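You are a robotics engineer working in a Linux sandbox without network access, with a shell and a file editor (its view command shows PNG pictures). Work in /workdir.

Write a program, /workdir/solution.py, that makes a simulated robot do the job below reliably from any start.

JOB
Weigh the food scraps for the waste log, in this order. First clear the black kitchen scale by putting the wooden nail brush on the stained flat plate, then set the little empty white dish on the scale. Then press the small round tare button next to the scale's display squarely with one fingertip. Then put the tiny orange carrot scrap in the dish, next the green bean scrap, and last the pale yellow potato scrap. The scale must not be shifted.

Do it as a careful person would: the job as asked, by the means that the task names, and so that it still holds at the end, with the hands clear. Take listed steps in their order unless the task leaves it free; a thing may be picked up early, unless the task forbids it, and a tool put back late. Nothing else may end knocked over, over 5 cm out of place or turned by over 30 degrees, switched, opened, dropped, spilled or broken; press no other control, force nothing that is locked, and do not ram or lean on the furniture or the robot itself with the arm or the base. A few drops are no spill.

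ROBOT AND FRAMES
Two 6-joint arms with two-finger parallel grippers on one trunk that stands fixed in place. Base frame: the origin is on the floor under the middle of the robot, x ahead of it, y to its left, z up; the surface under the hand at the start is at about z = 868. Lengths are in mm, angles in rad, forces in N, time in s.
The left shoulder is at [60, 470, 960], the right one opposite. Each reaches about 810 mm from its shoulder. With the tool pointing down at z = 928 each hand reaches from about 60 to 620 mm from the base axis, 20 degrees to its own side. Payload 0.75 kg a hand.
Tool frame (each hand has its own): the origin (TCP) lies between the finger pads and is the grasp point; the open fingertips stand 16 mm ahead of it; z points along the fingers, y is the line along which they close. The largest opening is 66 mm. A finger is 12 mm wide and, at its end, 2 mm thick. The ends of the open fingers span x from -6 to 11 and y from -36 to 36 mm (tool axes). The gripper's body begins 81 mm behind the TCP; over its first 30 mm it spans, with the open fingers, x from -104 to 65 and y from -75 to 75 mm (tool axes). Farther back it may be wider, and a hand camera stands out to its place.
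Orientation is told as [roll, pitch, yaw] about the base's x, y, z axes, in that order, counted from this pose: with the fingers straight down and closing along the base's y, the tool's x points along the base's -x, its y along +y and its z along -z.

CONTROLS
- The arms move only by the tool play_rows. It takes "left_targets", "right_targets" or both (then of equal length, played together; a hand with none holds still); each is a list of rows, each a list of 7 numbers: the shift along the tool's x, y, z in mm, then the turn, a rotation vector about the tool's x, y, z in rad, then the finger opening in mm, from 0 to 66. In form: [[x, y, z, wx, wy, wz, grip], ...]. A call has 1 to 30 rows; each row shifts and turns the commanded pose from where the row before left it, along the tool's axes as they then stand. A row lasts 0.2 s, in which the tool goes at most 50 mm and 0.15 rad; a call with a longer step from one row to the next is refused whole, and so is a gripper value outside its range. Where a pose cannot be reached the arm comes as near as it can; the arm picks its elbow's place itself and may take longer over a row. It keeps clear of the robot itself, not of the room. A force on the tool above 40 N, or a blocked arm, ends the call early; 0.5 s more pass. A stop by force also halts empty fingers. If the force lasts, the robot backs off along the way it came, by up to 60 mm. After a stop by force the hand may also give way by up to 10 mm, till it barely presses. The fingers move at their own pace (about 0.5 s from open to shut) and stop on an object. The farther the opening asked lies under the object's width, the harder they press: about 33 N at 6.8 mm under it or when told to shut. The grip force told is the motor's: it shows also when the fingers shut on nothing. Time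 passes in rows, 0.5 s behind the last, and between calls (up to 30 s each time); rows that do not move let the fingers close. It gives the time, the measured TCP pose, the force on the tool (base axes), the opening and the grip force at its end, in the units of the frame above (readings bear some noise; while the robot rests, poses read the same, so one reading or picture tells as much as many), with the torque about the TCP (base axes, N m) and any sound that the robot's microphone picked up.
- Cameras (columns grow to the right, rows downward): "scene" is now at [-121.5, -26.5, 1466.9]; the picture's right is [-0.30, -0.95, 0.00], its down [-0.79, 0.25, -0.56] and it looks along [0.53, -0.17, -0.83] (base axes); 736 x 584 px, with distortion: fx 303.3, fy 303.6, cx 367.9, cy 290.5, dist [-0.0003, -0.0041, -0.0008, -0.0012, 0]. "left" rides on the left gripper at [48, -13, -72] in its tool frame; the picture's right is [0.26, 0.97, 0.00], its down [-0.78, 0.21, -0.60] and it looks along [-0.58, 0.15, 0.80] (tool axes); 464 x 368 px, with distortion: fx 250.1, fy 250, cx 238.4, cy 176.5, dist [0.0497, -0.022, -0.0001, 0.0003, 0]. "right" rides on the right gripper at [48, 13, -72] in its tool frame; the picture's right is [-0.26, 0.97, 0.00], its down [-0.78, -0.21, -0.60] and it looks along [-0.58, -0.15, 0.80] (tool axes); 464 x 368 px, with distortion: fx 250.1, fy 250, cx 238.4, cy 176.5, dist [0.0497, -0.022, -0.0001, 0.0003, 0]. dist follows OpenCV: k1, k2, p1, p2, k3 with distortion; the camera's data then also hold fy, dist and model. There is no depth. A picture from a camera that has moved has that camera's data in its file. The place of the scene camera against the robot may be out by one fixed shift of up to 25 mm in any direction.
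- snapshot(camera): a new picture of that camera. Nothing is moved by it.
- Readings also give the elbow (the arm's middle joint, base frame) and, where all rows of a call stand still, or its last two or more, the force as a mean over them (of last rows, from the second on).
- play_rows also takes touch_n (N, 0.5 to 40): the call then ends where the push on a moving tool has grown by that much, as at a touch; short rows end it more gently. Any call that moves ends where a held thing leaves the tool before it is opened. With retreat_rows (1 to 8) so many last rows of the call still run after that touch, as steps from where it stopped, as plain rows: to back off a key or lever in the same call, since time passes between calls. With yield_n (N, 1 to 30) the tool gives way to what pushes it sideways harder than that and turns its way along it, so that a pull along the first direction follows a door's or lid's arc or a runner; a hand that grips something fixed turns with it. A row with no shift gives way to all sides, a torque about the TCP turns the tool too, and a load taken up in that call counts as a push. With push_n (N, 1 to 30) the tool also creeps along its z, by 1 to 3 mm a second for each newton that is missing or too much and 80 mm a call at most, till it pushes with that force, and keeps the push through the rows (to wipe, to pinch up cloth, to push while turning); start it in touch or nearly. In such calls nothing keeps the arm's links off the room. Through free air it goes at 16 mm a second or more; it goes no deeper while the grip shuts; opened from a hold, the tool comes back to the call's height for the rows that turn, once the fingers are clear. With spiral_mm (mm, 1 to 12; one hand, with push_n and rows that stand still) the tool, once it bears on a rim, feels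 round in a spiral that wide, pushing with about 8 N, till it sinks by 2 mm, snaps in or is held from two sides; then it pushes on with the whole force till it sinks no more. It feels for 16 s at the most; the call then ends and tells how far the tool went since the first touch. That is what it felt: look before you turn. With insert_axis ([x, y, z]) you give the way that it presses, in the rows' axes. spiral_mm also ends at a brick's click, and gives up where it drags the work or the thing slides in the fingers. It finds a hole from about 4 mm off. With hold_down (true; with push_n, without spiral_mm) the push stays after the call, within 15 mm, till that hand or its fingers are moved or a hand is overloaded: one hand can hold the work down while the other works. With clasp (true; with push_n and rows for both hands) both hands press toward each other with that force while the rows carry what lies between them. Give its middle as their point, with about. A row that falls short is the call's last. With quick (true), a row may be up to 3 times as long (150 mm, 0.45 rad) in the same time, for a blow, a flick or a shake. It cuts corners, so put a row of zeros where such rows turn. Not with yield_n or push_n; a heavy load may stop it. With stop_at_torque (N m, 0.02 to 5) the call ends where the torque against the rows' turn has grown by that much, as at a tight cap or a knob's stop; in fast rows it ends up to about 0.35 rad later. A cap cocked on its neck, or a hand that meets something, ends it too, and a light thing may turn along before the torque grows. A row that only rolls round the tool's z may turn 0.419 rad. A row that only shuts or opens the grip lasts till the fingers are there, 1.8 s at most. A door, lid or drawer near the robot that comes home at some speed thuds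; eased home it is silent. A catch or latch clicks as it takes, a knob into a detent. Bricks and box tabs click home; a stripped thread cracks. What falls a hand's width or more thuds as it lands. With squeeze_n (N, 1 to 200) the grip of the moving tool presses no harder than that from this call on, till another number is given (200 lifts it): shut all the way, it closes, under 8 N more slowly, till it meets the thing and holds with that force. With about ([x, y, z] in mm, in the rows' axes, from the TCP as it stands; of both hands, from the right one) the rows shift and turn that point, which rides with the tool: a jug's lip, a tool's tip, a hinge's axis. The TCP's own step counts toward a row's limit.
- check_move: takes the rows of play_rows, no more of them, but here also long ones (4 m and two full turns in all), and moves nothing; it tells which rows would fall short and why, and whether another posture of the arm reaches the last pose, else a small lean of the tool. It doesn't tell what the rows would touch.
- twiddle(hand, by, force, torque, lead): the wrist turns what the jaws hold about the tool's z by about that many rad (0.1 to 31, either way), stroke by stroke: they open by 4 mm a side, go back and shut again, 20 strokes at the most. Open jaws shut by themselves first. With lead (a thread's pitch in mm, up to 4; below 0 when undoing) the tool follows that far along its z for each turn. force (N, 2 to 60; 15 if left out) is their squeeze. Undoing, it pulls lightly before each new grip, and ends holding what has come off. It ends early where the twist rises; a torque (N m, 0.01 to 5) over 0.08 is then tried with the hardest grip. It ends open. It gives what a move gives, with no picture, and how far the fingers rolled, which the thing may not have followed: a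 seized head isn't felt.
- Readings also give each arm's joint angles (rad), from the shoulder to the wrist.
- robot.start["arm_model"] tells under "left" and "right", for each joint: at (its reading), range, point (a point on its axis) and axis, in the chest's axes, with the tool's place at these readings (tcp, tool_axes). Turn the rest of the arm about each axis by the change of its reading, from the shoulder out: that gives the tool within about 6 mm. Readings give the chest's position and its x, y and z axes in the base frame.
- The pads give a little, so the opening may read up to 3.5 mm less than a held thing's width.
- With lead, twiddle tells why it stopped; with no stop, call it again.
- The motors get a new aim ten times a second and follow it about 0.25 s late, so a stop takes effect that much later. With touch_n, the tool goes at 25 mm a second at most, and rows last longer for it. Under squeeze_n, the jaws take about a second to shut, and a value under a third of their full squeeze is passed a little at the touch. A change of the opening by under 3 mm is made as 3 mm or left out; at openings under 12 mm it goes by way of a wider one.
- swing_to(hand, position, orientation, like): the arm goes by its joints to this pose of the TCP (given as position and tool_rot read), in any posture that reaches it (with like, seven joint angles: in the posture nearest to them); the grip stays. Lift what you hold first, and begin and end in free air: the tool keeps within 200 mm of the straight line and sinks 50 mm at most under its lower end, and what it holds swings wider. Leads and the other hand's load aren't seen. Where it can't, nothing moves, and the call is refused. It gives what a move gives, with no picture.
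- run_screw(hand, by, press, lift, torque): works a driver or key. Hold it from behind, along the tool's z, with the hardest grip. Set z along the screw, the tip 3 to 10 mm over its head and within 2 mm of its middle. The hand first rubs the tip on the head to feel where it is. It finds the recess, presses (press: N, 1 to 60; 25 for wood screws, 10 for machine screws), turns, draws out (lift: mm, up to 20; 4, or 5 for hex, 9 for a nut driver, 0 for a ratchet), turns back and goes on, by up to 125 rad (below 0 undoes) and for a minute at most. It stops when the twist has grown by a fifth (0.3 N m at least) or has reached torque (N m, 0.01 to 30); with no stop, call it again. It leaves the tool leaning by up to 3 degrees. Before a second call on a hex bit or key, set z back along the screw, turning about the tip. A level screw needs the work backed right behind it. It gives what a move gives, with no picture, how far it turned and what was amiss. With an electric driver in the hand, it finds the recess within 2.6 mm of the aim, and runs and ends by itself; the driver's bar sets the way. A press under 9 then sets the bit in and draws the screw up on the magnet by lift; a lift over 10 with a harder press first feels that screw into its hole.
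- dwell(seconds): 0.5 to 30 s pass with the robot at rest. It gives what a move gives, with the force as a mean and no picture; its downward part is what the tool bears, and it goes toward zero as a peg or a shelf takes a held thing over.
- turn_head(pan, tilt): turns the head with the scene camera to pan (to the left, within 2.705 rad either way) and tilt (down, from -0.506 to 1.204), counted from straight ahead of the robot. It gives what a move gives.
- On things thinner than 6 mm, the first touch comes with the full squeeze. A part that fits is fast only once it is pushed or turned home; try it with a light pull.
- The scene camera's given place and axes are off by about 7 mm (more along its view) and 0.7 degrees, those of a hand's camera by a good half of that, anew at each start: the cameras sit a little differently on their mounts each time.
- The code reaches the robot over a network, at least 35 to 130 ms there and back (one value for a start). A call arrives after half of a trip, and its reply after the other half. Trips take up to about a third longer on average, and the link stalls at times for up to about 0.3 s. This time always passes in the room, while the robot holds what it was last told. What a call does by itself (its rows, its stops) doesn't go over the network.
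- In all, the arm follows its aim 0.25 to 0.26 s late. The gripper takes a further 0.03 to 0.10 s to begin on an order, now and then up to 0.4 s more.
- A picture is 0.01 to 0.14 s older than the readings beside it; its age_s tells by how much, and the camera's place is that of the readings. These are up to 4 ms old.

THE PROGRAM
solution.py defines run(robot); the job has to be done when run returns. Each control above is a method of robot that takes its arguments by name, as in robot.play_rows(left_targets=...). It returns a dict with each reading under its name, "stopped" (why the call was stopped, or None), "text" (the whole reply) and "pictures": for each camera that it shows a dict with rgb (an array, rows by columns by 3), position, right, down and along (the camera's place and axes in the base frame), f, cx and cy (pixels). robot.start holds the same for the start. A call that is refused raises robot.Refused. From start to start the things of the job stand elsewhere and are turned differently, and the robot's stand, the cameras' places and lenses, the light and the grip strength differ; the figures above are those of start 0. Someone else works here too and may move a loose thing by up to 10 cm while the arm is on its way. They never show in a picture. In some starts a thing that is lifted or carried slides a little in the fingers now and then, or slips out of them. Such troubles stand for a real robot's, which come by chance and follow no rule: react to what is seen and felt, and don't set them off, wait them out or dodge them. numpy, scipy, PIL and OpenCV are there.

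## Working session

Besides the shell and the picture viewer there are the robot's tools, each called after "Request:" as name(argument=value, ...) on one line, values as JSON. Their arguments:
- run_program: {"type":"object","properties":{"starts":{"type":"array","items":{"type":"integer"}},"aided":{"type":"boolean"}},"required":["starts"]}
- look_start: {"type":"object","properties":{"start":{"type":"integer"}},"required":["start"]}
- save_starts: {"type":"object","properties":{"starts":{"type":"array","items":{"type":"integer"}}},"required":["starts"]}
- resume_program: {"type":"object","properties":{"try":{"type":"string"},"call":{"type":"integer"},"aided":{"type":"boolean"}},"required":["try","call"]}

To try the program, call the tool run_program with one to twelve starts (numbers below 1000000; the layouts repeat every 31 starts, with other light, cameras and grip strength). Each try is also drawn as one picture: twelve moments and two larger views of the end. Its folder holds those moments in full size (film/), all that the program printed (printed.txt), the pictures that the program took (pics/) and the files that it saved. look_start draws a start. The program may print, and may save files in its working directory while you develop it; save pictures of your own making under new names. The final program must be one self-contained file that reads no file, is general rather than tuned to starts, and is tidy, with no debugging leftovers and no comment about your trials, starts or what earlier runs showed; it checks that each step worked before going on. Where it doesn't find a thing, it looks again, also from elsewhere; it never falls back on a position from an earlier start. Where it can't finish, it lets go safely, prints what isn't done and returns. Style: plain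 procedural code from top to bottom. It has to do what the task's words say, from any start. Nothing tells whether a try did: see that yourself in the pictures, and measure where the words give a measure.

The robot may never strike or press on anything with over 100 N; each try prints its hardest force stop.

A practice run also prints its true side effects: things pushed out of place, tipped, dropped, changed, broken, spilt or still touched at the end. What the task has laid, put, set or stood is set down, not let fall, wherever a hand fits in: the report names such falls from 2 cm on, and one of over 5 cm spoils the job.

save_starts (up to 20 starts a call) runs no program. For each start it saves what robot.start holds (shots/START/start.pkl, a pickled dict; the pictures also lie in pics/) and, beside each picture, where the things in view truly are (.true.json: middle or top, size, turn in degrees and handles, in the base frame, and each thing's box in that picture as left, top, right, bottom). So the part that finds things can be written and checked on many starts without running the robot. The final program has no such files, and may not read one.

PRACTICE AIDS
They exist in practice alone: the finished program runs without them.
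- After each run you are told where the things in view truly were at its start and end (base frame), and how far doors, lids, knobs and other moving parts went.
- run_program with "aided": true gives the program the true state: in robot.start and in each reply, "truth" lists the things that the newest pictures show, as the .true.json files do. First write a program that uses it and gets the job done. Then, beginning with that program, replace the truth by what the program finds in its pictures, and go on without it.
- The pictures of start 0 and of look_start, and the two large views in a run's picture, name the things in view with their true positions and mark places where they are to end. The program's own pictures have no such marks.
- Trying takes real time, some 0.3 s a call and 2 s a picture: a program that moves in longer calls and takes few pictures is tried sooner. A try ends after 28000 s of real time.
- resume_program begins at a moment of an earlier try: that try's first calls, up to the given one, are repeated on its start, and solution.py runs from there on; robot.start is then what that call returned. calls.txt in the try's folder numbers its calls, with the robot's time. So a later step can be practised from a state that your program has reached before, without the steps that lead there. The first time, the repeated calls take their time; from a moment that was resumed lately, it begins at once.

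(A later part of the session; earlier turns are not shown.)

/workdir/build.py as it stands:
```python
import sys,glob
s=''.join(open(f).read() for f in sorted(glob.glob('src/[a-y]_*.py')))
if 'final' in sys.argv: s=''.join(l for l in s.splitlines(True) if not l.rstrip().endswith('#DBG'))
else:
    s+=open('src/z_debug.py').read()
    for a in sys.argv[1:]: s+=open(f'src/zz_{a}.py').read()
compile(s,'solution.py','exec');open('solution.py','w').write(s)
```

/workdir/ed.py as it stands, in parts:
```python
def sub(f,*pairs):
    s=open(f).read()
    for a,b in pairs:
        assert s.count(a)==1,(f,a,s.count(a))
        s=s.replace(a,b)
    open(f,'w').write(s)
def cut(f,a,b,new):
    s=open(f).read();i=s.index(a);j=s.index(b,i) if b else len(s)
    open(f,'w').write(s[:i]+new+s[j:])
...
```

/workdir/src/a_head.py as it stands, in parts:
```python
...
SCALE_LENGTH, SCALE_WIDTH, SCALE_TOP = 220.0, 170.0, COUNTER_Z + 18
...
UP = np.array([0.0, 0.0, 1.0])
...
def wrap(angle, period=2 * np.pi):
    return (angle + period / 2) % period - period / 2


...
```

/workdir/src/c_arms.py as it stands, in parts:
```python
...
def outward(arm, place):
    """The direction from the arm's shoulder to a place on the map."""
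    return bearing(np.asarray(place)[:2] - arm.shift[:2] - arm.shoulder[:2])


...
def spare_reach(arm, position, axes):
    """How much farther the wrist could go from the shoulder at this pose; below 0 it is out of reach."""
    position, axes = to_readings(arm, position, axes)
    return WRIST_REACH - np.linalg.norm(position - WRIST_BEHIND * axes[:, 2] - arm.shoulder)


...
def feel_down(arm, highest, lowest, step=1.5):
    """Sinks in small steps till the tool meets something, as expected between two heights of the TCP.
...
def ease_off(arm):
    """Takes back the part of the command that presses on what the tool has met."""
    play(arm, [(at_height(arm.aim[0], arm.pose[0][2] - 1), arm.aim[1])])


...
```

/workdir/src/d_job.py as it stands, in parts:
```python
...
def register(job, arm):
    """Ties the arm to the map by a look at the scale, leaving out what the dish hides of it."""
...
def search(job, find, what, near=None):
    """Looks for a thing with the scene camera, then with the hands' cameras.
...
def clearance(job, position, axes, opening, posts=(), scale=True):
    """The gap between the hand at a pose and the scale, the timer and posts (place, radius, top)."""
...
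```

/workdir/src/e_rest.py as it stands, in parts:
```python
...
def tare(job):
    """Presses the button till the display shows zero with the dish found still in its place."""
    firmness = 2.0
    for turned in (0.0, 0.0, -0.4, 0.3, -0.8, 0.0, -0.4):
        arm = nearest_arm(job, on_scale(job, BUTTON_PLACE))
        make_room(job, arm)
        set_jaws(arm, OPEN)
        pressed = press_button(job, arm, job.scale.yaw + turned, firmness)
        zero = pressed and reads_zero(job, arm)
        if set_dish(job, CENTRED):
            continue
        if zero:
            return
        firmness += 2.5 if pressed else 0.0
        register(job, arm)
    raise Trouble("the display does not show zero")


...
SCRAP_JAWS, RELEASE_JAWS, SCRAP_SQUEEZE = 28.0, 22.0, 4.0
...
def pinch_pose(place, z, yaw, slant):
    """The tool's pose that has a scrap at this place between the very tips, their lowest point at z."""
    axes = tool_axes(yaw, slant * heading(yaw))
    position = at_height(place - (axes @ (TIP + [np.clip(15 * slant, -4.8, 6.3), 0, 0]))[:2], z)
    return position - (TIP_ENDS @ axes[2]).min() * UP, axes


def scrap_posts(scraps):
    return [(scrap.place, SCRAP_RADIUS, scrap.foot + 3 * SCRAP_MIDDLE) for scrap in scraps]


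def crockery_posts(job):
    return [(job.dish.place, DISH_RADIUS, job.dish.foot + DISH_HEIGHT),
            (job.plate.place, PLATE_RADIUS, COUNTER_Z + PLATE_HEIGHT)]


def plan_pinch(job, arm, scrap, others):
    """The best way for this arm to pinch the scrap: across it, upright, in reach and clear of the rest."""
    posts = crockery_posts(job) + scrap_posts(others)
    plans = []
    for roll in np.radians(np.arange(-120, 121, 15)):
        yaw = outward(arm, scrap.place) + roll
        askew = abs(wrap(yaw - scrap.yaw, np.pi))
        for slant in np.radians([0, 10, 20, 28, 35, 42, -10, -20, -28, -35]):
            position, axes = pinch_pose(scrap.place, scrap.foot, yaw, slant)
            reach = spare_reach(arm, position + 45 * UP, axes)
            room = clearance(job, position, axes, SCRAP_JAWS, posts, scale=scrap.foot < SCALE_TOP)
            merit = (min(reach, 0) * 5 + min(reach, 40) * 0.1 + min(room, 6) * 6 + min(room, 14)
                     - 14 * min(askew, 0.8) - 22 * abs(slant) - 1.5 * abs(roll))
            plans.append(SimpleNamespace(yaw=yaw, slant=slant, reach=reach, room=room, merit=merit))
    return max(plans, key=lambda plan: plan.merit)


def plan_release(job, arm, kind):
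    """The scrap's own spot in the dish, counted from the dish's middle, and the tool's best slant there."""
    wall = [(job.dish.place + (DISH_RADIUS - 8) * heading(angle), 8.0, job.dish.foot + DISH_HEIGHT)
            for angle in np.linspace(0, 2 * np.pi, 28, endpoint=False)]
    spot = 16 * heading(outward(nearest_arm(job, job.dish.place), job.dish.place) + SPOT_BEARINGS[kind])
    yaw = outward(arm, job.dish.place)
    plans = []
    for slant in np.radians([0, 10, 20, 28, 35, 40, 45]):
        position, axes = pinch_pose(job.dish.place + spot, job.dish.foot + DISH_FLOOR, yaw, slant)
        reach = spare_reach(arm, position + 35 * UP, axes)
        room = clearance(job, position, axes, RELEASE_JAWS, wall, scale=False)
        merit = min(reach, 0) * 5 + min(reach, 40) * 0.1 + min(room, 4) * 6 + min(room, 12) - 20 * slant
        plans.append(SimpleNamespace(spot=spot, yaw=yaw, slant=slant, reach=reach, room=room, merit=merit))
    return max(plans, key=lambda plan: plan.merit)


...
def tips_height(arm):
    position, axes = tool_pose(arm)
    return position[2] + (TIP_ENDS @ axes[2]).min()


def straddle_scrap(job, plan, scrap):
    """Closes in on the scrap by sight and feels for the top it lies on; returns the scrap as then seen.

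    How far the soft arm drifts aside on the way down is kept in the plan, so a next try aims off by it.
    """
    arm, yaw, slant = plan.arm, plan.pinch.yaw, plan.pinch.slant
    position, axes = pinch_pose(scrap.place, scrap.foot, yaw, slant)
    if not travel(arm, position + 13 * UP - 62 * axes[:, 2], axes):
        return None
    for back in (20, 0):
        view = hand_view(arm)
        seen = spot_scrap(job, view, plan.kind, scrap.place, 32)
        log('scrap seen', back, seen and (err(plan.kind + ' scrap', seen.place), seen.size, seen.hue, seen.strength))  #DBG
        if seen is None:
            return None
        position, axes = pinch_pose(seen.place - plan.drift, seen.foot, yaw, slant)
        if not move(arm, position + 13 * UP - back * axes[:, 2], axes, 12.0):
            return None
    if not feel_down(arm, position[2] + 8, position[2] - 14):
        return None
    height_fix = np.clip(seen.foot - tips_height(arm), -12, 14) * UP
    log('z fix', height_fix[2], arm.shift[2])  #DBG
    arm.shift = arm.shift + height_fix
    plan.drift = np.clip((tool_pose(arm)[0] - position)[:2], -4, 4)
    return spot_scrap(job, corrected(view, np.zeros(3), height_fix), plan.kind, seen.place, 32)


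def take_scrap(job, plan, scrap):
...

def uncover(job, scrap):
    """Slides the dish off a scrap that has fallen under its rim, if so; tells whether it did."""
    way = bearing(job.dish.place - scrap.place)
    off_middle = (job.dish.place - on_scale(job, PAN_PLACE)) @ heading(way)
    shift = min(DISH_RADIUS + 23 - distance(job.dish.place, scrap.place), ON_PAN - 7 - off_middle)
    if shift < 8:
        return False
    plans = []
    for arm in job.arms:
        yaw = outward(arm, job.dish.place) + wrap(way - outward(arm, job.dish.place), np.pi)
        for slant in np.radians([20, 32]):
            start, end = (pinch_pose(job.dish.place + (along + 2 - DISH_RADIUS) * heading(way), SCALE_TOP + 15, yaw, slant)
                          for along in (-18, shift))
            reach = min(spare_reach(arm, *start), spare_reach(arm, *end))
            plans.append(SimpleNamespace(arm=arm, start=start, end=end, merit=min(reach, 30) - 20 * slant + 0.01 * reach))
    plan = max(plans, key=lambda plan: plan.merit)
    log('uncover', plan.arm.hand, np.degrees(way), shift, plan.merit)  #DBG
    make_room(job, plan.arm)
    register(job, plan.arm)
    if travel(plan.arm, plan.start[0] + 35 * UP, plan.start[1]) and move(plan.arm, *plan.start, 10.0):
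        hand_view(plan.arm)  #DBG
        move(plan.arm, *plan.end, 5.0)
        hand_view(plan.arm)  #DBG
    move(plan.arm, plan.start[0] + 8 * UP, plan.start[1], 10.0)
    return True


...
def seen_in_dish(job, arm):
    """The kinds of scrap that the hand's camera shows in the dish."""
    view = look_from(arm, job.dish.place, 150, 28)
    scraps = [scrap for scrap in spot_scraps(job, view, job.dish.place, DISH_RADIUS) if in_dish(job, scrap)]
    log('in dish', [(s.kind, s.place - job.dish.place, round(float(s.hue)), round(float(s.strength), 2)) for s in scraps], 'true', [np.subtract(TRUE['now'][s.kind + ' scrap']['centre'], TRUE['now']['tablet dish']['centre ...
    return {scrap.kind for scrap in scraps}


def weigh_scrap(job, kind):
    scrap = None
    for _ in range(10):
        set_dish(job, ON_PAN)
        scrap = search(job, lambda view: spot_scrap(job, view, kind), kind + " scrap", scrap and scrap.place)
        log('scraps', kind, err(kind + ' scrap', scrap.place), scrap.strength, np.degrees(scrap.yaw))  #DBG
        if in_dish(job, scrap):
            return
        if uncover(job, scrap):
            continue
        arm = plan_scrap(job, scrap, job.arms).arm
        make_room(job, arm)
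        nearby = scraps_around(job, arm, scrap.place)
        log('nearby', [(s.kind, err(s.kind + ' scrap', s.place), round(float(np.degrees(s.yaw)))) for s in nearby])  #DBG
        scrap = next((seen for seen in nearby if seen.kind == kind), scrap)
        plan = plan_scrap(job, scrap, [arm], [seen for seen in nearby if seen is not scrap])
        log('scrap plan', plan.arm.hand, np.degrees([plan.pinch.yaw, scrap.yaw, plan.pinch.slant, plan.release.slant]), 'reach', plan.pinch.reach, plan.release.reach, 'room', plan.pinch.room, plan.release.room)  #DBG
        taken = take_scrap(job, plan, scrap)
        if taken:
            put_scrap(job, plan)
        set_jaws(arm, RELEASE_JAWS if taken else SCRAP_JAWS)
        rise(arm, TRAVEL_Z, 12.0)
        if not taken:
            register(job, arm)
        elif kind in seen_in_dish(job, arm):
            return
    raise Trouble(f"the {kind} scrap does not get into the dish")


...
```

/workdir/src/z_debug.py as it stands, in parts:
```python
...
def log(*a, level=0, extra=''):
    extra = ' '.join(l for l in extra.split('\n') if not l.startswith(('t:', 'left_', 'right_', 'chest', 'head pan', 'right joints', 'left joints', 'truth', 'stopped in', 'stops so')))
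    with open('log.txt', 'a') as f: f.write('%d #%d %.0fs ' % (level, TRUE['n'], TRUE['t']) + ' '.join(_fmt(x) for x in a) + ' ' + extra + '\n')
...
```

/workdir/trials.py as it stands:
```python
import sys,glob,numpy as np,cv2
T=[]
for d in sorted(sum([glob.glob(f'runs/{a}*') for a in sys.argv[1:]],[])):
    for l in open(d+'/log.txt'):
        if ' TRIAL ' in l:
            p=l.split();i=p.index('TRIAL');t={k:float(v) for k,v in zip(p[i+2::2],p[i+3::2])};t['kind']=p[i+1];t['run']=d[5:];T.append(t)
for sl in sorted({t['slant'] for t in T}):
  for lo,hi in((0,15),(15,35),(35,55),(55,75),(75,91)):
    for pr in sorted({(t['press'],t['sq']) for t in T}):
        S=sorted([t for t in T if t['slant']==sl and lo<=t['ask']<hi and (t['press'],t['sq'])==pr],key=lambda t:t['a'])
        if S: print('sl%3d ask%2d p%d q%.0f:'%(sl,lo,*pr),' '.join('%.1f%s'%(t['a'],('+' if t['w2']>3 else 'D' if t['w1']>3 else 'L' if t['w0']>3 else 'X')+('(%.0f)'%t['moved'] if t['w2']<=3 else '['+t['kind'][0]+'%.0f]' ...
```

```bash
cd /workdir && python3 trials.py 022; grep -h -A3 YAWS runs/022_start15/log.txt | grep -E "YAWS|WS|TRIAL" | cut -c1-260 | head -40
```

```text
sl-20 ask 0 p1 q4: -1.3+[b9] -0.3+[b9] 1.0+[c10]
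sl-20 ask15 p1 q4: -1.2+[b9] 0.3X(140) 1.0+[p11] 1.5X(34)
sl-20 ask15 p2 q4: -1.2+[b9] 1.7X(3)
sl-20 ask35 p1 q4: -0.5X(50) -0.5+[b8] -0.3X(24) 1.9X(162) 2.2X(19)
sl-20 ask35 p2 q4: 2.1X(15)
sl-20 ask55 p1 q4: 0.1X(16) 0.2X(142) 0.4+[c15] 0.7X(10)
sl-20 ask55 p2 q4: -0.4X(129) 0.2+[c15] 1.8X(91)
sl-20 ask75 p1 q4: -0.3+[b16] 0.4+[b16] 0.6X(5) 1.0+[b16]
sl-20 ask75 p2 q4: -1.5+[p16] -1.0+[b16] 0.4L(0)
sl  0 ask 0 p1 q4: -0.8+[b9] -0.5+[b10] 0.2+[c5] 0.4+[p9] 0.9+[c10] 1.2+[b10] 1.4+[b9]
sl  0 ask 0 p2 q4: 0.1+[c10] 0.8+[b9]
sl  0 ask15 p1 q4: -1.7+[p11] -1.1+[b10] -0.5+[b10] -0.1+[b5] -0.1+[c5] 0.2+[p11] 0.3+[p10] 0.3+[b9] 0.5+[p11] 0.5L(5) 0.6+[c5] 1.1L(-1)
sl  0 ask15 p2 q4: -0.9X(-12) -0.8+[c10] -0.2+[b10] 1.2+[b9]
sl  0 ask35 p1 q4: -1.7X(-39) -0.8X(-20) -0.4+[c6] 0.7+[c13] 0.9X(14) 1.2+[c9] 1.3+[c10] 1.4X(80) 1.7+[b9] 1.8+[c10] 1.8X(11) 5.4X(14)
sl  0 ask35 p2 q4: -0.4X(15) -0.3+[b5] 0.5X(12) 0.9+[c10] 1.8+[p10] 2.1+[c10] 2.9X(-46)
sl  0 ask55 p1 q4: -1.3+[c15] -1.2+[c15] -1.0L(1) -0.9+[c15] -0.4+[b15] -0.4+[c15] -0.2+[b14] 0.6D(0) 1.1X(100)
sl  0 ask55 p2 q4: 0.4+[c15] 1.2+[c15] 1.6+[c16] 2.1+[c15]
sl  0 ask75 p1 q4: -1.5+[b16] -0.3+[c16] -0.3+[c16] 0.0+[b16] 0.4+[b16] 0.6+[c16] 1.3+[c16] 1.4+[c16]
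sl  0 ask75 p2 q4: -0.4+[c17] 0.2+[c16] 0.4+[b16] 0.7+[b16] 1.8+[c16]
sl 18 ask 0 p1 q4: -0.3+[b9] 1.6+[c10]
sl 18 ask 0 p2 q4: -1.2+[b4] -0.2L(1) 0.6+[c10] 1.8+[p10]
sl 18 ask15 p1 q4: -0.1+[p11] 1.0+[p10] 1.4+[b9] 1.8+[c5] 2.2+[c9]
sl 18 ask15 p2 q4: 1.0L(1) 5.8L(1)
sl 18 ask35 p1 q4: 0.1+[b9]
sl 18 ask35 p2 q4: 0.6+[p10] 1.3L(3)
sl 18 ask55 p1 q4: 0.3X(8) 1.4+[c15]
sl 18 ask55 p2 q4: -1.7+[p15] -0.6L(8) 0.8L(-0)
sl 18 ask75 p1 q4: 0.1+[p16] 0.9+[c16]
sl 30 ask 0 p1 q4: -2.2+[p10] -1.5+[c10]
sl 30 ask15 p1 q4: 1.9L(10)
sl 30 ask15 p2 q4: -0.3X(-42)
sl 30 ask35 p1 q4: -2.1X(-11) -0.9+[b9] 1.8+[b10]
sl 30 ask35 p2 q4: -1.9X(-19) 3.4X(17)
sl 30 ask55 p1 q4: -1.8L(-1) -0.3+[c16] -0.2X(-14) 0.0L(5) 0.3+[b13] 0.5+[c15] 1.3+[c15]
sl 30 ask55 p2 q4: -2.1X(-10) -0.6+[c15] 0.6+[c15]
sl 30 ask75 p1 q4: -0.7+[c16] 0.0+[c16] 0.5+[c16] 0.5+[c16] 0.7+[c16] 0.7+[b16]
0 #34 58s YAWS [65.  66.6 65. ] {'name': 'carrot scrap', 'centre': [269.0, -211.0, 871.0], 'size': [17.0, 11.0, 6.0], 'yaw': -81.0, 'tilt': 9, 'foot_top_z': [867.0, 875.0]} 28.54 
0 #85 109s YAWS [65.  68.3 72.5] {'name': 'bean scrap', 'centre': [356.0, -282.0, 871.0], 'size': [17.0, 11.0, 6.0], 'yaw': -136.0, 'tilt': 14, 'foot_top_z': [866.0, 875.0]} -21.56 
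0 #116 152s YAWS [25.  24.1 23.6] {'name': 'potato scrap', 'centre': [408.0, -309.0, 871.0], 'size': [17.0, 11.0, 6.0], 'yaw': 111.0, 'tilt': 11, 'foot_top_z': [866.0, 876.0]} 82.56 
0 #166 203s YAWS [-25.  -26.7 -27.2] {'name': 'bean scrap', 'centre': [361.0, -283.0, 871.0], 'size': [17.0, 11.0, 6.0], 'yaw': -178.0, 'tilt': 14, 'foot_top_z': [866.0, 875.0]} 22.89 
0 #209 251s YAWS [-65.  -67.2 -68.7] {'name': 'carrot scrap', 'centre': [278.0, -207.0, 871.0], 'size': [17.0, 11.0, 6.0], 'yaw': -126.0, 'tilt': 16, 'foot_top_z': [866.0, 876.0]} 113.24 
0 #211 254s WS [15.1] 15.10 
0 #249 295s YAWS [ 0.  -1.6 -2.9] {'name': 'bean scrap', 'centre': [357.0, -281.0, 871.0], 'size': [17.0, 11.0, 6.0], 'yaw': -162.0, 'tilt': 14, 'foot_top_z': [866.0, 875.0]} 15.00 
0 #251 299s WS [8.8] 8.80 
0 #289 335s YAWS [25.  23.8 21.6] {'name': 'carrot scrap', 'centre': [280.0, -205.0, 871.0], 'size': [17.0, 11.0, 6.0], 'yaw': -124.0, 'tilt': 16, 'foot_top_z': [866.0, 876.0]} 25.10 
0 #291 339s WS [10.1] 10.10 
0 #328 377s YAWS [-65.  -65.2 -65. ] {'name': 'carrot scrap', 'centre': [280.0, -208.0, 871.0], 'size': [17.0, 11.0, 6.0], 'yaw': -144.0, 'tilt': 9, 'foot_top_z': [867.0, 875.0]} 96.64 
0 #359 412s YAWS [-25.  -25.8 -27.5] {'name': 'bean scrap', 'centre': [357.0, -277.0, 871.0], 'size': [17.0, 11.0, 6.0], 'yaw': -168.0, 'tilt': 14, 'foot_top_z': [866.0, 875.0]} 33.77 
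0 #404 460s YAWS [-25.  -21.6 -22.9] {'name': 'potato scrap', 'centre': [417.0, -276.0, 871.0], 'size': [17.0, 11.0, 6.0], 'yaw': 126.0, 'tilt': 11, 'foot_top_z': [866.0, 876.0]} -34.09 
0 #446 504s YAWS [25.  25.3 22.6] {'name': 'bean scrap', 'centre': [360.0, -281.0, 871.0], 'size': [17.0, 11.0, 6.0], 'yaw': -146.0, 'tilt': 14, 'foot_top_z': [866.0, 875.0]} 8.12 
0 #448 507s WS [9.6] 9.60 
0 #484 546s YAWS [-90.   85.3  82.2] {'name': 'bean scrap', 'centre': [362.0, -280.0, 871.0], 'size': [17.0, 11.0, 6.0], 'yaw': 178.0, 'tilt': 14, 'foot_top_z': [866.0, 875.0]} 86.80 
0 #537 601s YAWS [-90.   89.1  88.1] {'name': 'potato scrap', 'centre': [421.0, -276.0, 871.0], 'size': [17.0, 11.0, 6.0], 'yaw': 142.0, 'tilt': 11, 'foot_top_z': [866.0, 876.0]} 49.03 
0 #539 605s WS [16.1] 16.10 
0 #576 645s YAWS [-25.  -21.7 -21.6] {'name': 'potato scrap', 'centre': [420.0, -276.0, 871.0], 'size': [17.0, 11.0, 6.0], 'yaw': 143.0, 'tilt': 11, 'foot_top_z': [866.0, 876.0]} -16.70 
0 #638 707s YAWS [-45.  -48.8 -49.4] {'name': 'bean scrap', 'centre': [362.0, -281.0, 871.0], 'size': [17.0, 11.0, 6.0], 'yaw': 178.0, 'tilt': 14, 'foot_top_z': [866.0, 875.0]} 40.40 
0 #733 796s YAWS [-45.  -56.2 -45.5] {'name': 'potato scrap', 'centre': [423.0, -276.0, 871.0], 'size': [17.0, 11.0, 6.0], 'yaw': 145.0, 'tilt': 11, 'foot_top_z': [866.0, 876.0]} 4.74 
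0 #735 800s WS [7.8] 0.00 
0 #777 840s YAWS [-25.  -26.  -25.9] {'name': 'potato scrap', 'centre': [441.0, -282.0, 871.0], 'size': [17.0, 11.0, 6.0], 'yaw': -178.0, 'tilt': 11, 'foot_top_z': [866.0, 876.0]} 25.31 
0 #818 882s YAWS [-25.  -27.6 -26. ] {'name': 'potato scrap', 'centre': [444.0, -280.0, 871.0], 'size': [17.0, 11.0, 6.0], 'yaw': -176.0, 'tilt': 11, 'foot_top_z': [866.0, 876.0]} 28.07 
0 #862 928s YAWS [65.  70.8 70.9] {'name': 'bean scrap', 'centre': [358.0, -285.0, 871.0], 'size': [17.0, 11.0, 6.0], 'yaw': -143.0, 'tilt': 14, 'foot_top_z': [866.0, 875.0]} -30.21 
0 #894 966s YAWS [-45.  -48.9 -49.3] {'name': 'potato scrap', 'centre': [448.0, -276.0, 871.0], 'size': [17.0, 11.0, 6.0], 'yaw': -156.0, 'tilt': 11, 'foot_top_z': [866.0, 876.0]} 68.47 
0 #928 1003s YAWS [45.  35.  31.9] {'name': 'potato scrap', 'centre': [470.0, -199.0, 871.0], 'size': [17.0, 11.0, 6.0], 'yaw': 60.0, 'tilt': 11, 'foot_top_z': [866.0, 876.0]} 14.55 
0 #930 1007s WS [9.9] 9.90 
0 #970 1048s YAWS [-0.   1.7  1. ] {'name': 'bean scrap', 'centre': [368.0, -266.0, 871.0], 'size': [17.0, 11.0, 6.0], 'yaw': -97.0, 'tilt': 170, 'foot_top_z': [866.0, 876.0]} 76.33 
0 #1033 1113s YAWS [-90.  -87.3 -89.8] {'name': 'bean scrap', 'centre': [365.0, -268.0, 871.0], 'size': [17.0, 11.0, 6.0], 'yaw': -94.0, 'tilt': 170, 'foot_top_z': [866.0, 876.0]} -8.99 
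0 #1035 1117s WS [15.1] 15.10 
0 #1080 1163s YAWS [-65.  -56.7 -54.7] {'name': 'potato scrap', 'centre': [469.0, -201.0, 871.0], 'size': [17.0, 11.0, 6.0], 'yaw': 7.0, 'tilt': 11, 'foot_top_z': [866.0, 876.0]} 69.01 
0 #1082 1166s WS [14.6] 14.60 
0 #1142 1226s YAWS [ 0.  -0.8 -2.8] {'name': 'potato scrap', 'centre': [465.0, -202.0, 871.0], 'size': [17.0, 11.0, 6.0], 'yaw': 11.0, 'tilt': 11, 'foot_top_z': [866.0, 876.0]} 7.64 
0 #1144 1230s WS [9.9] 9.90 
0 #1173 1260s YAWS [-45.  -57.6 -59.4] {'name': 'bean scrap', 'centre': [373.0, -273.0, 871.0], 'size': [17.0, 11.0, 6.0], 'yaw': -36.0, 'tilt': 170, 'foot_top_z': [866.0, 876.0]} 5.75 
0 #1204 1297s YAWS [-90.  -84.5 -83. ] {'name': 'bean scrap', 'centre': [362.0, -278.0, 871.0], 'size': [17.0, 11.0, 6.0], 'yaw': 18.0, 'tilt': 14, 'foot_top_z': [866.0, 875.0]} 104.99 
0 #1206 1301s WS [15.6] 15.60 
0 #1241 1345s YAWS [  0.  -11.9 -14.8] {'name': 'potato scrap', 'centre': [454.0, -181.0, 871.0], 'size': [17.0, 11.0, 6.0], 'yaw': -61.0, 'tilt': 167, 'foot_top_z': [866.0, 876.0]} 119.52 
0 #1283 1393s YAWS [-45.  -42.  -39.1] {'name': 'potato scrap', 'centre': [454.0, -180.0, 871.0], 'size': [17.0, 11.0, 6.0], 'yaw': -61.0, 'tilt': 167, 'foot_top_z': [866.0, 876.0]} -14.90 
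```

```bash
cd /workdir && cat > /tmp/y.py <<'E'
import glob,re,numpy as np,ast
R=[]
for d in sorted(glob.glob('runs/022*')):
    L=open(d+'/log.txt').read().split('\n')
    for i,l in enumerate(L):
        if 'YAWS' in l:
            m=re.search(r'YAWS \[(.*?)\] (\{.*\}) (\S+)',l)
            y=np.array(m.group(1).split(),float);t=ast.literal_eval(m.group(2));yaw=float(m.group(3))
            e=(y+yaw-t['yaw']+90)%180-90
            tr=next(x for x in L[i:] if ' TRIAL ' in x).split();k=tr.index('TRIAL');T={a:float(b) for a,b in zip(tr[k+2::2],tr[k+3::2])}
            R.append((d[-2:],t['name'][0],e,T,abs((t['yaw']-yaw+90)%180-90),t['tilt']))
for run in sorted({r[0] for r in R}):
  for k in 'cbp':
    E=np.array([r[2] for r in R if r[0]==run and r[1]==k])
    if len(E): print(run,k,len(E),E.mean(0).round(1),E.std(0).round(1),np.abs(E).max(0).round(1))
for lo,hi in((0,8),(8,16),(16,24),(24,32),(32,45),(45,58),(58,66),(66,74),(74,82),(82,91)):
    print(lo,hi,[ (r[1]+'%d'%r[3]['slant']+('+' if r[3]['w2']>3 else 'L' if r[3]['w0']>3 else 'X')) for r in R if lo<=r[4]<hi])
E
python3 /tmp/y.py
```

```text
15 c 4 [-5.4 -5.9 -7.1] [0.6 1.7 2.3] [5.9 8.  9.5]
15 b 17 [-2.3 -2.4 -2.8] [1.9 4.8 6.3] [ 6.7 15.8 17.7]
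15 p 19 [-2.4 -3.4 -3. ] [2.  6.1 7.5] [ 5.4 16.5 19.7]
23 c 20 [-0.1 -0.5 -0.2] [2.5 5.3 7.6] [ 5.6 11.5 15.6]
23 b 2 [1.8 1.2 3.9] [0.6 1.  1. ] [2.4 2.1 4.8]
23 p 5 [2.9 4.6 5.9] [1.3 3.5 4.3] [ 4.8 10.4 13.4]
27 c 31 [-3.2 -2.  -1.9] [2.1 4.1 6.7] [ 6.6  7.3 12.7]
27 b 7 [0.8 3.  4.5] [2.4 6.  9. ] [ 4.8 16.2 23.9]
27 p 2 [ 2.1 -5.8 -9.7] [0.  2.4 3.3] [ 2.1  8.2 13. ]
30 c 17 [-0.6 -1.  -0.8] [3.  3.8 4.8] [ 5.3  9.6 10.9]
30 b 23 [-0.5 -0.8 -1.1] [1.7 5.4 7.5] [ 3.9 14.6 21.2]
0 8 ['b0+', 'b0+', 'p18L', 'p30+', 'b0+', 'p0+', 'p18+', 'c-20+', 'c18+', 'c30+', 'b18+', 'b18+', 'c0+', 'c0+', 'b0+', 'c0+', 'b0+', 'b-20+', 'b-20+', 'c18+']
8 16 []
16 24 ['b0+', 'b0+', 'p0+', 'p-20+', 'p0+', 'p18+', 'c-20X', 'p18+', 'c0+', 'c-20X', 'c0X', 'b18L', 'b0+', 'b0+', 'b18+', 'b0+', 'c18+']
24 32 ['p-20X', 'c0+', 'b0+', 'p0+', 'p0+', 'b-20+', 'c0L', 'c18L', 'c0+', 'c30L', 'b0L', 'c30X', 'b-20+', 'c18+']
32 45 ['b0+', 'p30X', 'p0X', 'b30X', 'p0X', 'b18+', 'p-20X', 'c0+', 'c0+', 'b30+', 'c0X', 'c0X', 'c0+', 'c0X', 'c-20X', 'c0+', 'b0X', 'b30X', 'b30+', 'c-20X', 'c0+']
45 58 ['p18+', 'p0+', 'p-20X', 'b0+', 'b-20+', 'c0X', 'p0X', 'c0+', 'c0+', 'c0X', 'c-20X', 'c18L']
58 66 ['b30L', 'c30+', 'c-20X', 'p18+', 'p30L', 'b0+', 'p18L', 'c-20+', 'c0+', 'c0+', 'b-20X', 'c0+', 'c30X', 'c0+', 'c-20X', 'c30+', 'c18+', 'b30X', 'b18L', 'c0+', 'c0+', 'b0+']
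66 74 ['c-20X', 'b0L', 'b-20X', 'c0+', 'c0X', 'p18X', 'b30+', 'c0L', 'c30+', 'c30+', 'c-20+', 'c30+', 'c0+']
74 82 []
82 91 ['b0+', 'p-20+', 'b-20L', 'b0+', 'p18+', 'c0+', 'c30+', 'c0+', 'c18+', 'c0+', 'c0+', 'b0+', 'c30+', 'c-20X', 'c0+', 'c30+', 'c30+', 'c0+', 'b0+', 'b0+', 'c30+', 'b-20+', 'b-20+', 'c0+', 'b-20+', 'b-20+', 'c0+', 'b30+']
```

```bash
cd /workdir && for r in 013 014 015 016 017 018; do for d in runs/${r}_start*; do echo -n "$d: "; grep -h "z fix" $d/log.txt | awk '{printf "%s ", $6}'; echo; done; done 2>/dev/null | head -80; cat src/zz_inject.py; cat brief.py
```

```text
runs/013_start0: -2.31 -0.13 0.24 
runs/013_start1: -2.44 0.79 0.27 
runs/013_start26: -3.85 
runs/013_start7: 2.34 -0.53 -0.20 
runs/014_start12: -2.69 0.41 2.79 1.09 
runs/014_start14: -2.38 -1.30 -0.52 -0.75 0.18 0.08 -0.08 -0.00 -0.01 -0.01 0.12 
runs/014_start25: -2.27 -0.32 0.22 -0.52 
runs/014_start26: -3.90 -4.39 0.21 2.12 2.69 
runs/014_start29: -1.82 -0.60 0.39 0.30 
runs/014_start3: -4.81 1.20 -1.38 
runs/015_start10: 
runs/015_start11: -1.88 -0.22 0.79 
runs/015_start13: -5.45 -0.13 0.30 -3.99 0.38 
runs/015_start14: -2.46 -1.12 -1.30 1.35 
runs/015_start15: 
runs/015_start16: -2.34 0.58 -0.29 
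runs/015_start17: -3.72 -0.19 0.10 -10.18 1.08 -7.09 
runs/015_start6: -1.20 0.78 -0.39 
runs/016_start10: -5.17 -7.73 11.72 -0.20 -2.64 -0.00 -1.45 
runs/016_start15: -3.32 -12.00 -8.85 -12.00 -12.00 -12.00 -12.00 -12.00 -12.00 -12.00 
runs/016_start18: -2.38 1.28 -1.08 -1.21 1.50 -4.60 
runs/016_start19: -3.26 -0.89 -0.23 0.51 0.31 -0.51 -2.69 -0.29 0.30 -6.48 -0.20 
runs/017_start10: -5.36 0.06 -0.78 -0.21 -3.56 -5.44 -0.15 -7.15 0.21 -5.80 0.21 -6.09 0.22 0.09 -7.82 -0.20 -6.11 -0.21 0.10 -6.56 0.32 -5.30 -7.37 
runs/017_start20: -2.06 -1.22 -1.30 0.21 -0.41 2.21 
runs/017_start21: -2.96 0.83 0.56 -0.33 -0.53 -0.70 -0.55 -0.76 -1.64 -1.70 -1.36 
runs/017_start22: 1.82 -3.55 0.48 -4.00 -4.55 3.20 -7.24 
runs/018_start15: -2.93 -0.32 0.38 -3.17 
runs/018_start17: -4.07 -0.10 0.18 -0.98 
runs/018_start23: -1.79 0.11 0.20 
runs/018_start24: -3.87 -0.02 0.02 -3.19 -0.31 
runs/018_start27: -2.43 -0.08 0.00 -2.10 
runs/018_start28: -1.59 -0.09 -0.22 0.19 0.03 
runs/018_start30: -2.97 -0.31 0.09 
runs/018_start4: -2.15 -0.20 0.20 -1.19 
runs/018_start9: -4.39 -1.95 0.20 -5.26 -0.30 -5.56 0.00 -7.99 -0.09 -12.00 -10.41 -12.00 7.02 -12.00 -3.58 -12.00 -10.42 -12.00 7.34 -12.00 12.01 
_put = put_scrap
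_done = set()
def put_scrap(job, plan):
    if plan.kind in _done: return _put(job, plan)
    _done.add(plan.kind)
    rng = np.random.default_rng(int(job.scale.place[0] * 100) + len(_done))
    arm = plan.arm; poses = way_to_dish(job, plan)
    r = rng.uniform(68, 92)
    here = tool_pose(arm); start = (at_height(here[0], poses[-1][0][2]), here[1])
    path = [pose_between(arm, start, poses[-1], s) for s in np.linspace(0, 1, 100)]
    pose = min(path, key=lambda p: abs(distance(p[0] + p[1] @ TIP, job.dish.place) - r))
    for p in poses[:-1]: carry(arm, *p, 25.0)
    carry(arm, *pose, 25.0); log('INJECT', plan.kind, r)
import sys,glob,re
for d in sorted(sum([glob.glob(f'runs/{a}*') for a in sys.argv[1:]],[])):
    L=[l[2:].rstrip() for l in open(d+'/log.txt') if l[0]=='0']
    o=[]
    for l in L:
        l=re.sub(r' +',' ',l);n,t,r=l.split(' ',2)
        if r.startswith('play'):
            if 'heard' in r and 'stopped' not in r: o.append(n+' '+r[r.index('heard'):][:40])
            elif 'left the tool' in r: o.append(n+' SLIP z'+re.findall(r'\[(.*?)\]',r)[0].split()[2])
            else: o.append(n+' !!'+r[:200])
        elif ' None' in r or 'False' in r or 'CRASH' in r: o.append(n+' '+r[:40])
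        elif r.startswith('brush plan'): o.append('BP'+r[10:].split(']')[0]+']')
        elif r.startswith('brush grip'): o.append('bg '+r.split()[2])
        elif r.startswith('dish plan'): o.append('DP '+r.split()[2])
        elif r.startswith(('dish carried','dish set')): o.append(r.split()[1]+' t'+(re.findall(r'tilt (\d+)',r) or ['?'])[0])
        elif r.startswith('scrap plan'): m=re.search(r'plan (\w+) \[(.*?)\].*room (\S+)',r);o.append('SP %s sl%s room %s'%(m[1][0],'/'.join(m[2].split()[2:]),m[3]))
        elif r.startswith('off'): o.append('off '+' '.join(re.findall(r'\[.*?\]',r)[:2]))
        elif r.startswith(('INJECT','uncover')): o.append(r)
        elif r.startswith('pinch'): o.append(r)
        elif r.startswith('text'): o.append(r)
        elif r.startswith('z fix'): o.append('zf '+r.split()[2])
        elif r.startswith('no touch') and 'left' not in r: o.append(n+' notouch')
    print(d[5:],' | '.join(o));print()
```

```bash
cd /workdir && cat ed.py && cat > /tmp/x.py <<'E'
from ed import *
cut(E, 'def plan_pinch(', 'def plan_release(', '''def plan_pinch(job, arm, scrap, others):
    """The best way for this arm to pinch the scrap: upright, in reach and clear of the rest.

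    An oval shoots out of jaws that meet it askew, so they close squarely on its sides, or else on its ends.
    """
    posts = crockery_posts(job) + scrap_posts(others)
    way = outward(arm, scrap.place)
    plans = []
    for quarter in range(4):
        for askew in np.radians([0, 8, -8, 18, -18, 30, -30, 45]):
            roll = wrap(scrap.yaw + quarter * np.pi / 2 + askew - way)
            for slant in np.radians([0, 10, 20, 28, 35, 42, -10, -20, -28, -35] if abs(roll) < 2.1 else []):
                position, axes = pinch_pose(scrap.place, scrap.foot, way + roll, slant)
                reach = spare_reach(arm, position + 45 * UP, axes)
                room = clearance(job, position, axes, SCRAP_JAWS, posts, scale=scrap.foot < SCALE_TOP)
                merit = (min(reach, 0) * 5 + min(reach, 40) * 0.1 + min(room, 4) * 8 + min(room, 12)
                         - 55 * abs(askew) - 6 * (quarter % 2) - 25 * abs(slant) - 1.5 * abs(roll))
                plans.append(SimpleNamespace(yaw=way + roll, slant=slant, reach=reach, room=room, merit=merit))
    return max(plans, key=lambda plan: plan.merit)


''')
sub(E, ('''        if seen is None:
            return None
        position, axes = pinch_pose(seen.place - plan.drift''', '''        if seen is None or (back and abs(wrap(seen.yaw - scrap.yaw, np.pi)) > 0.5):
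            return None
        position, axes = pinch_pose(seen.place - plan.drift'''),
('''    if not feel_down(arm, position[2] + 8, position[2] - 14):
        return None
    height_fix = np.clip(seen.foot - tips_height(arm), -12, 14) * UP
    log('z fix', height_fix[2], arm.shift[2])  #DBG
    arm.shift = arm.shift + height_fix
''', '''    if not feel_down(arm, position[2] + 8, position[2] - 14):
        return None
    height_fix = (seen.foot - tips_height(arm)) * UP
    log('z fix', height_fix[2], arm.shift[2])  #DBG
    ease_off(arm)
    if height_fix[2] < -11:
        return None
    arm.shift = arm.shift + height_fix
'''),
('''def uncover(job, scrap):''', '''def register_again(job, arm):
    """Ties the arm to the scale anew, but keeps the height that it has found by touch."""
    height = arm.shift[2]
    register(job, arm)
    arm.shift[2] = height


def uncover(job, scrap):'''),
('    register(job, plan.arm)\n    if travel', '    register_again(job, plan.arm)\n    if travel'),
('''< 30:
        register(job, arm)''', '''< 30:
        register_again(job, arm)'''),
('''        if not taken:
            register(job, arm)
        elif kind in seen_in_dish(job, arm):''', '''        if taken and kind in seen_in_dish(job, arm):'''))
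E
PYTHONPATH=.:$PYTHONPATH python3 /tmp/x.py && grep -n "ease_off" src_old2/e_rest.py | head; python3 build.py inject
```

```text
def sub(f,*pairs):
    s=open(f).read()
    for a,b in pairs:
        assert s.count(a)==1,(f,a,s.count(a))
        s=s.replace(a,b)
    open(f,'w').write(s)
def cut(f,a,b,new):
    s=open(f).read();i=s.index(a);j=s.index(b,i) if b else len(s)
    open(f,'w').write(s[:i]+new+s[j:])
A,B,C,D,E=['src/'+n for n in ('a_head.py','b_vision.py','c_arms.py','d_job.py','e_rest.py')]
151:    ease_off(arm)
269:                ease_off(arm)
```

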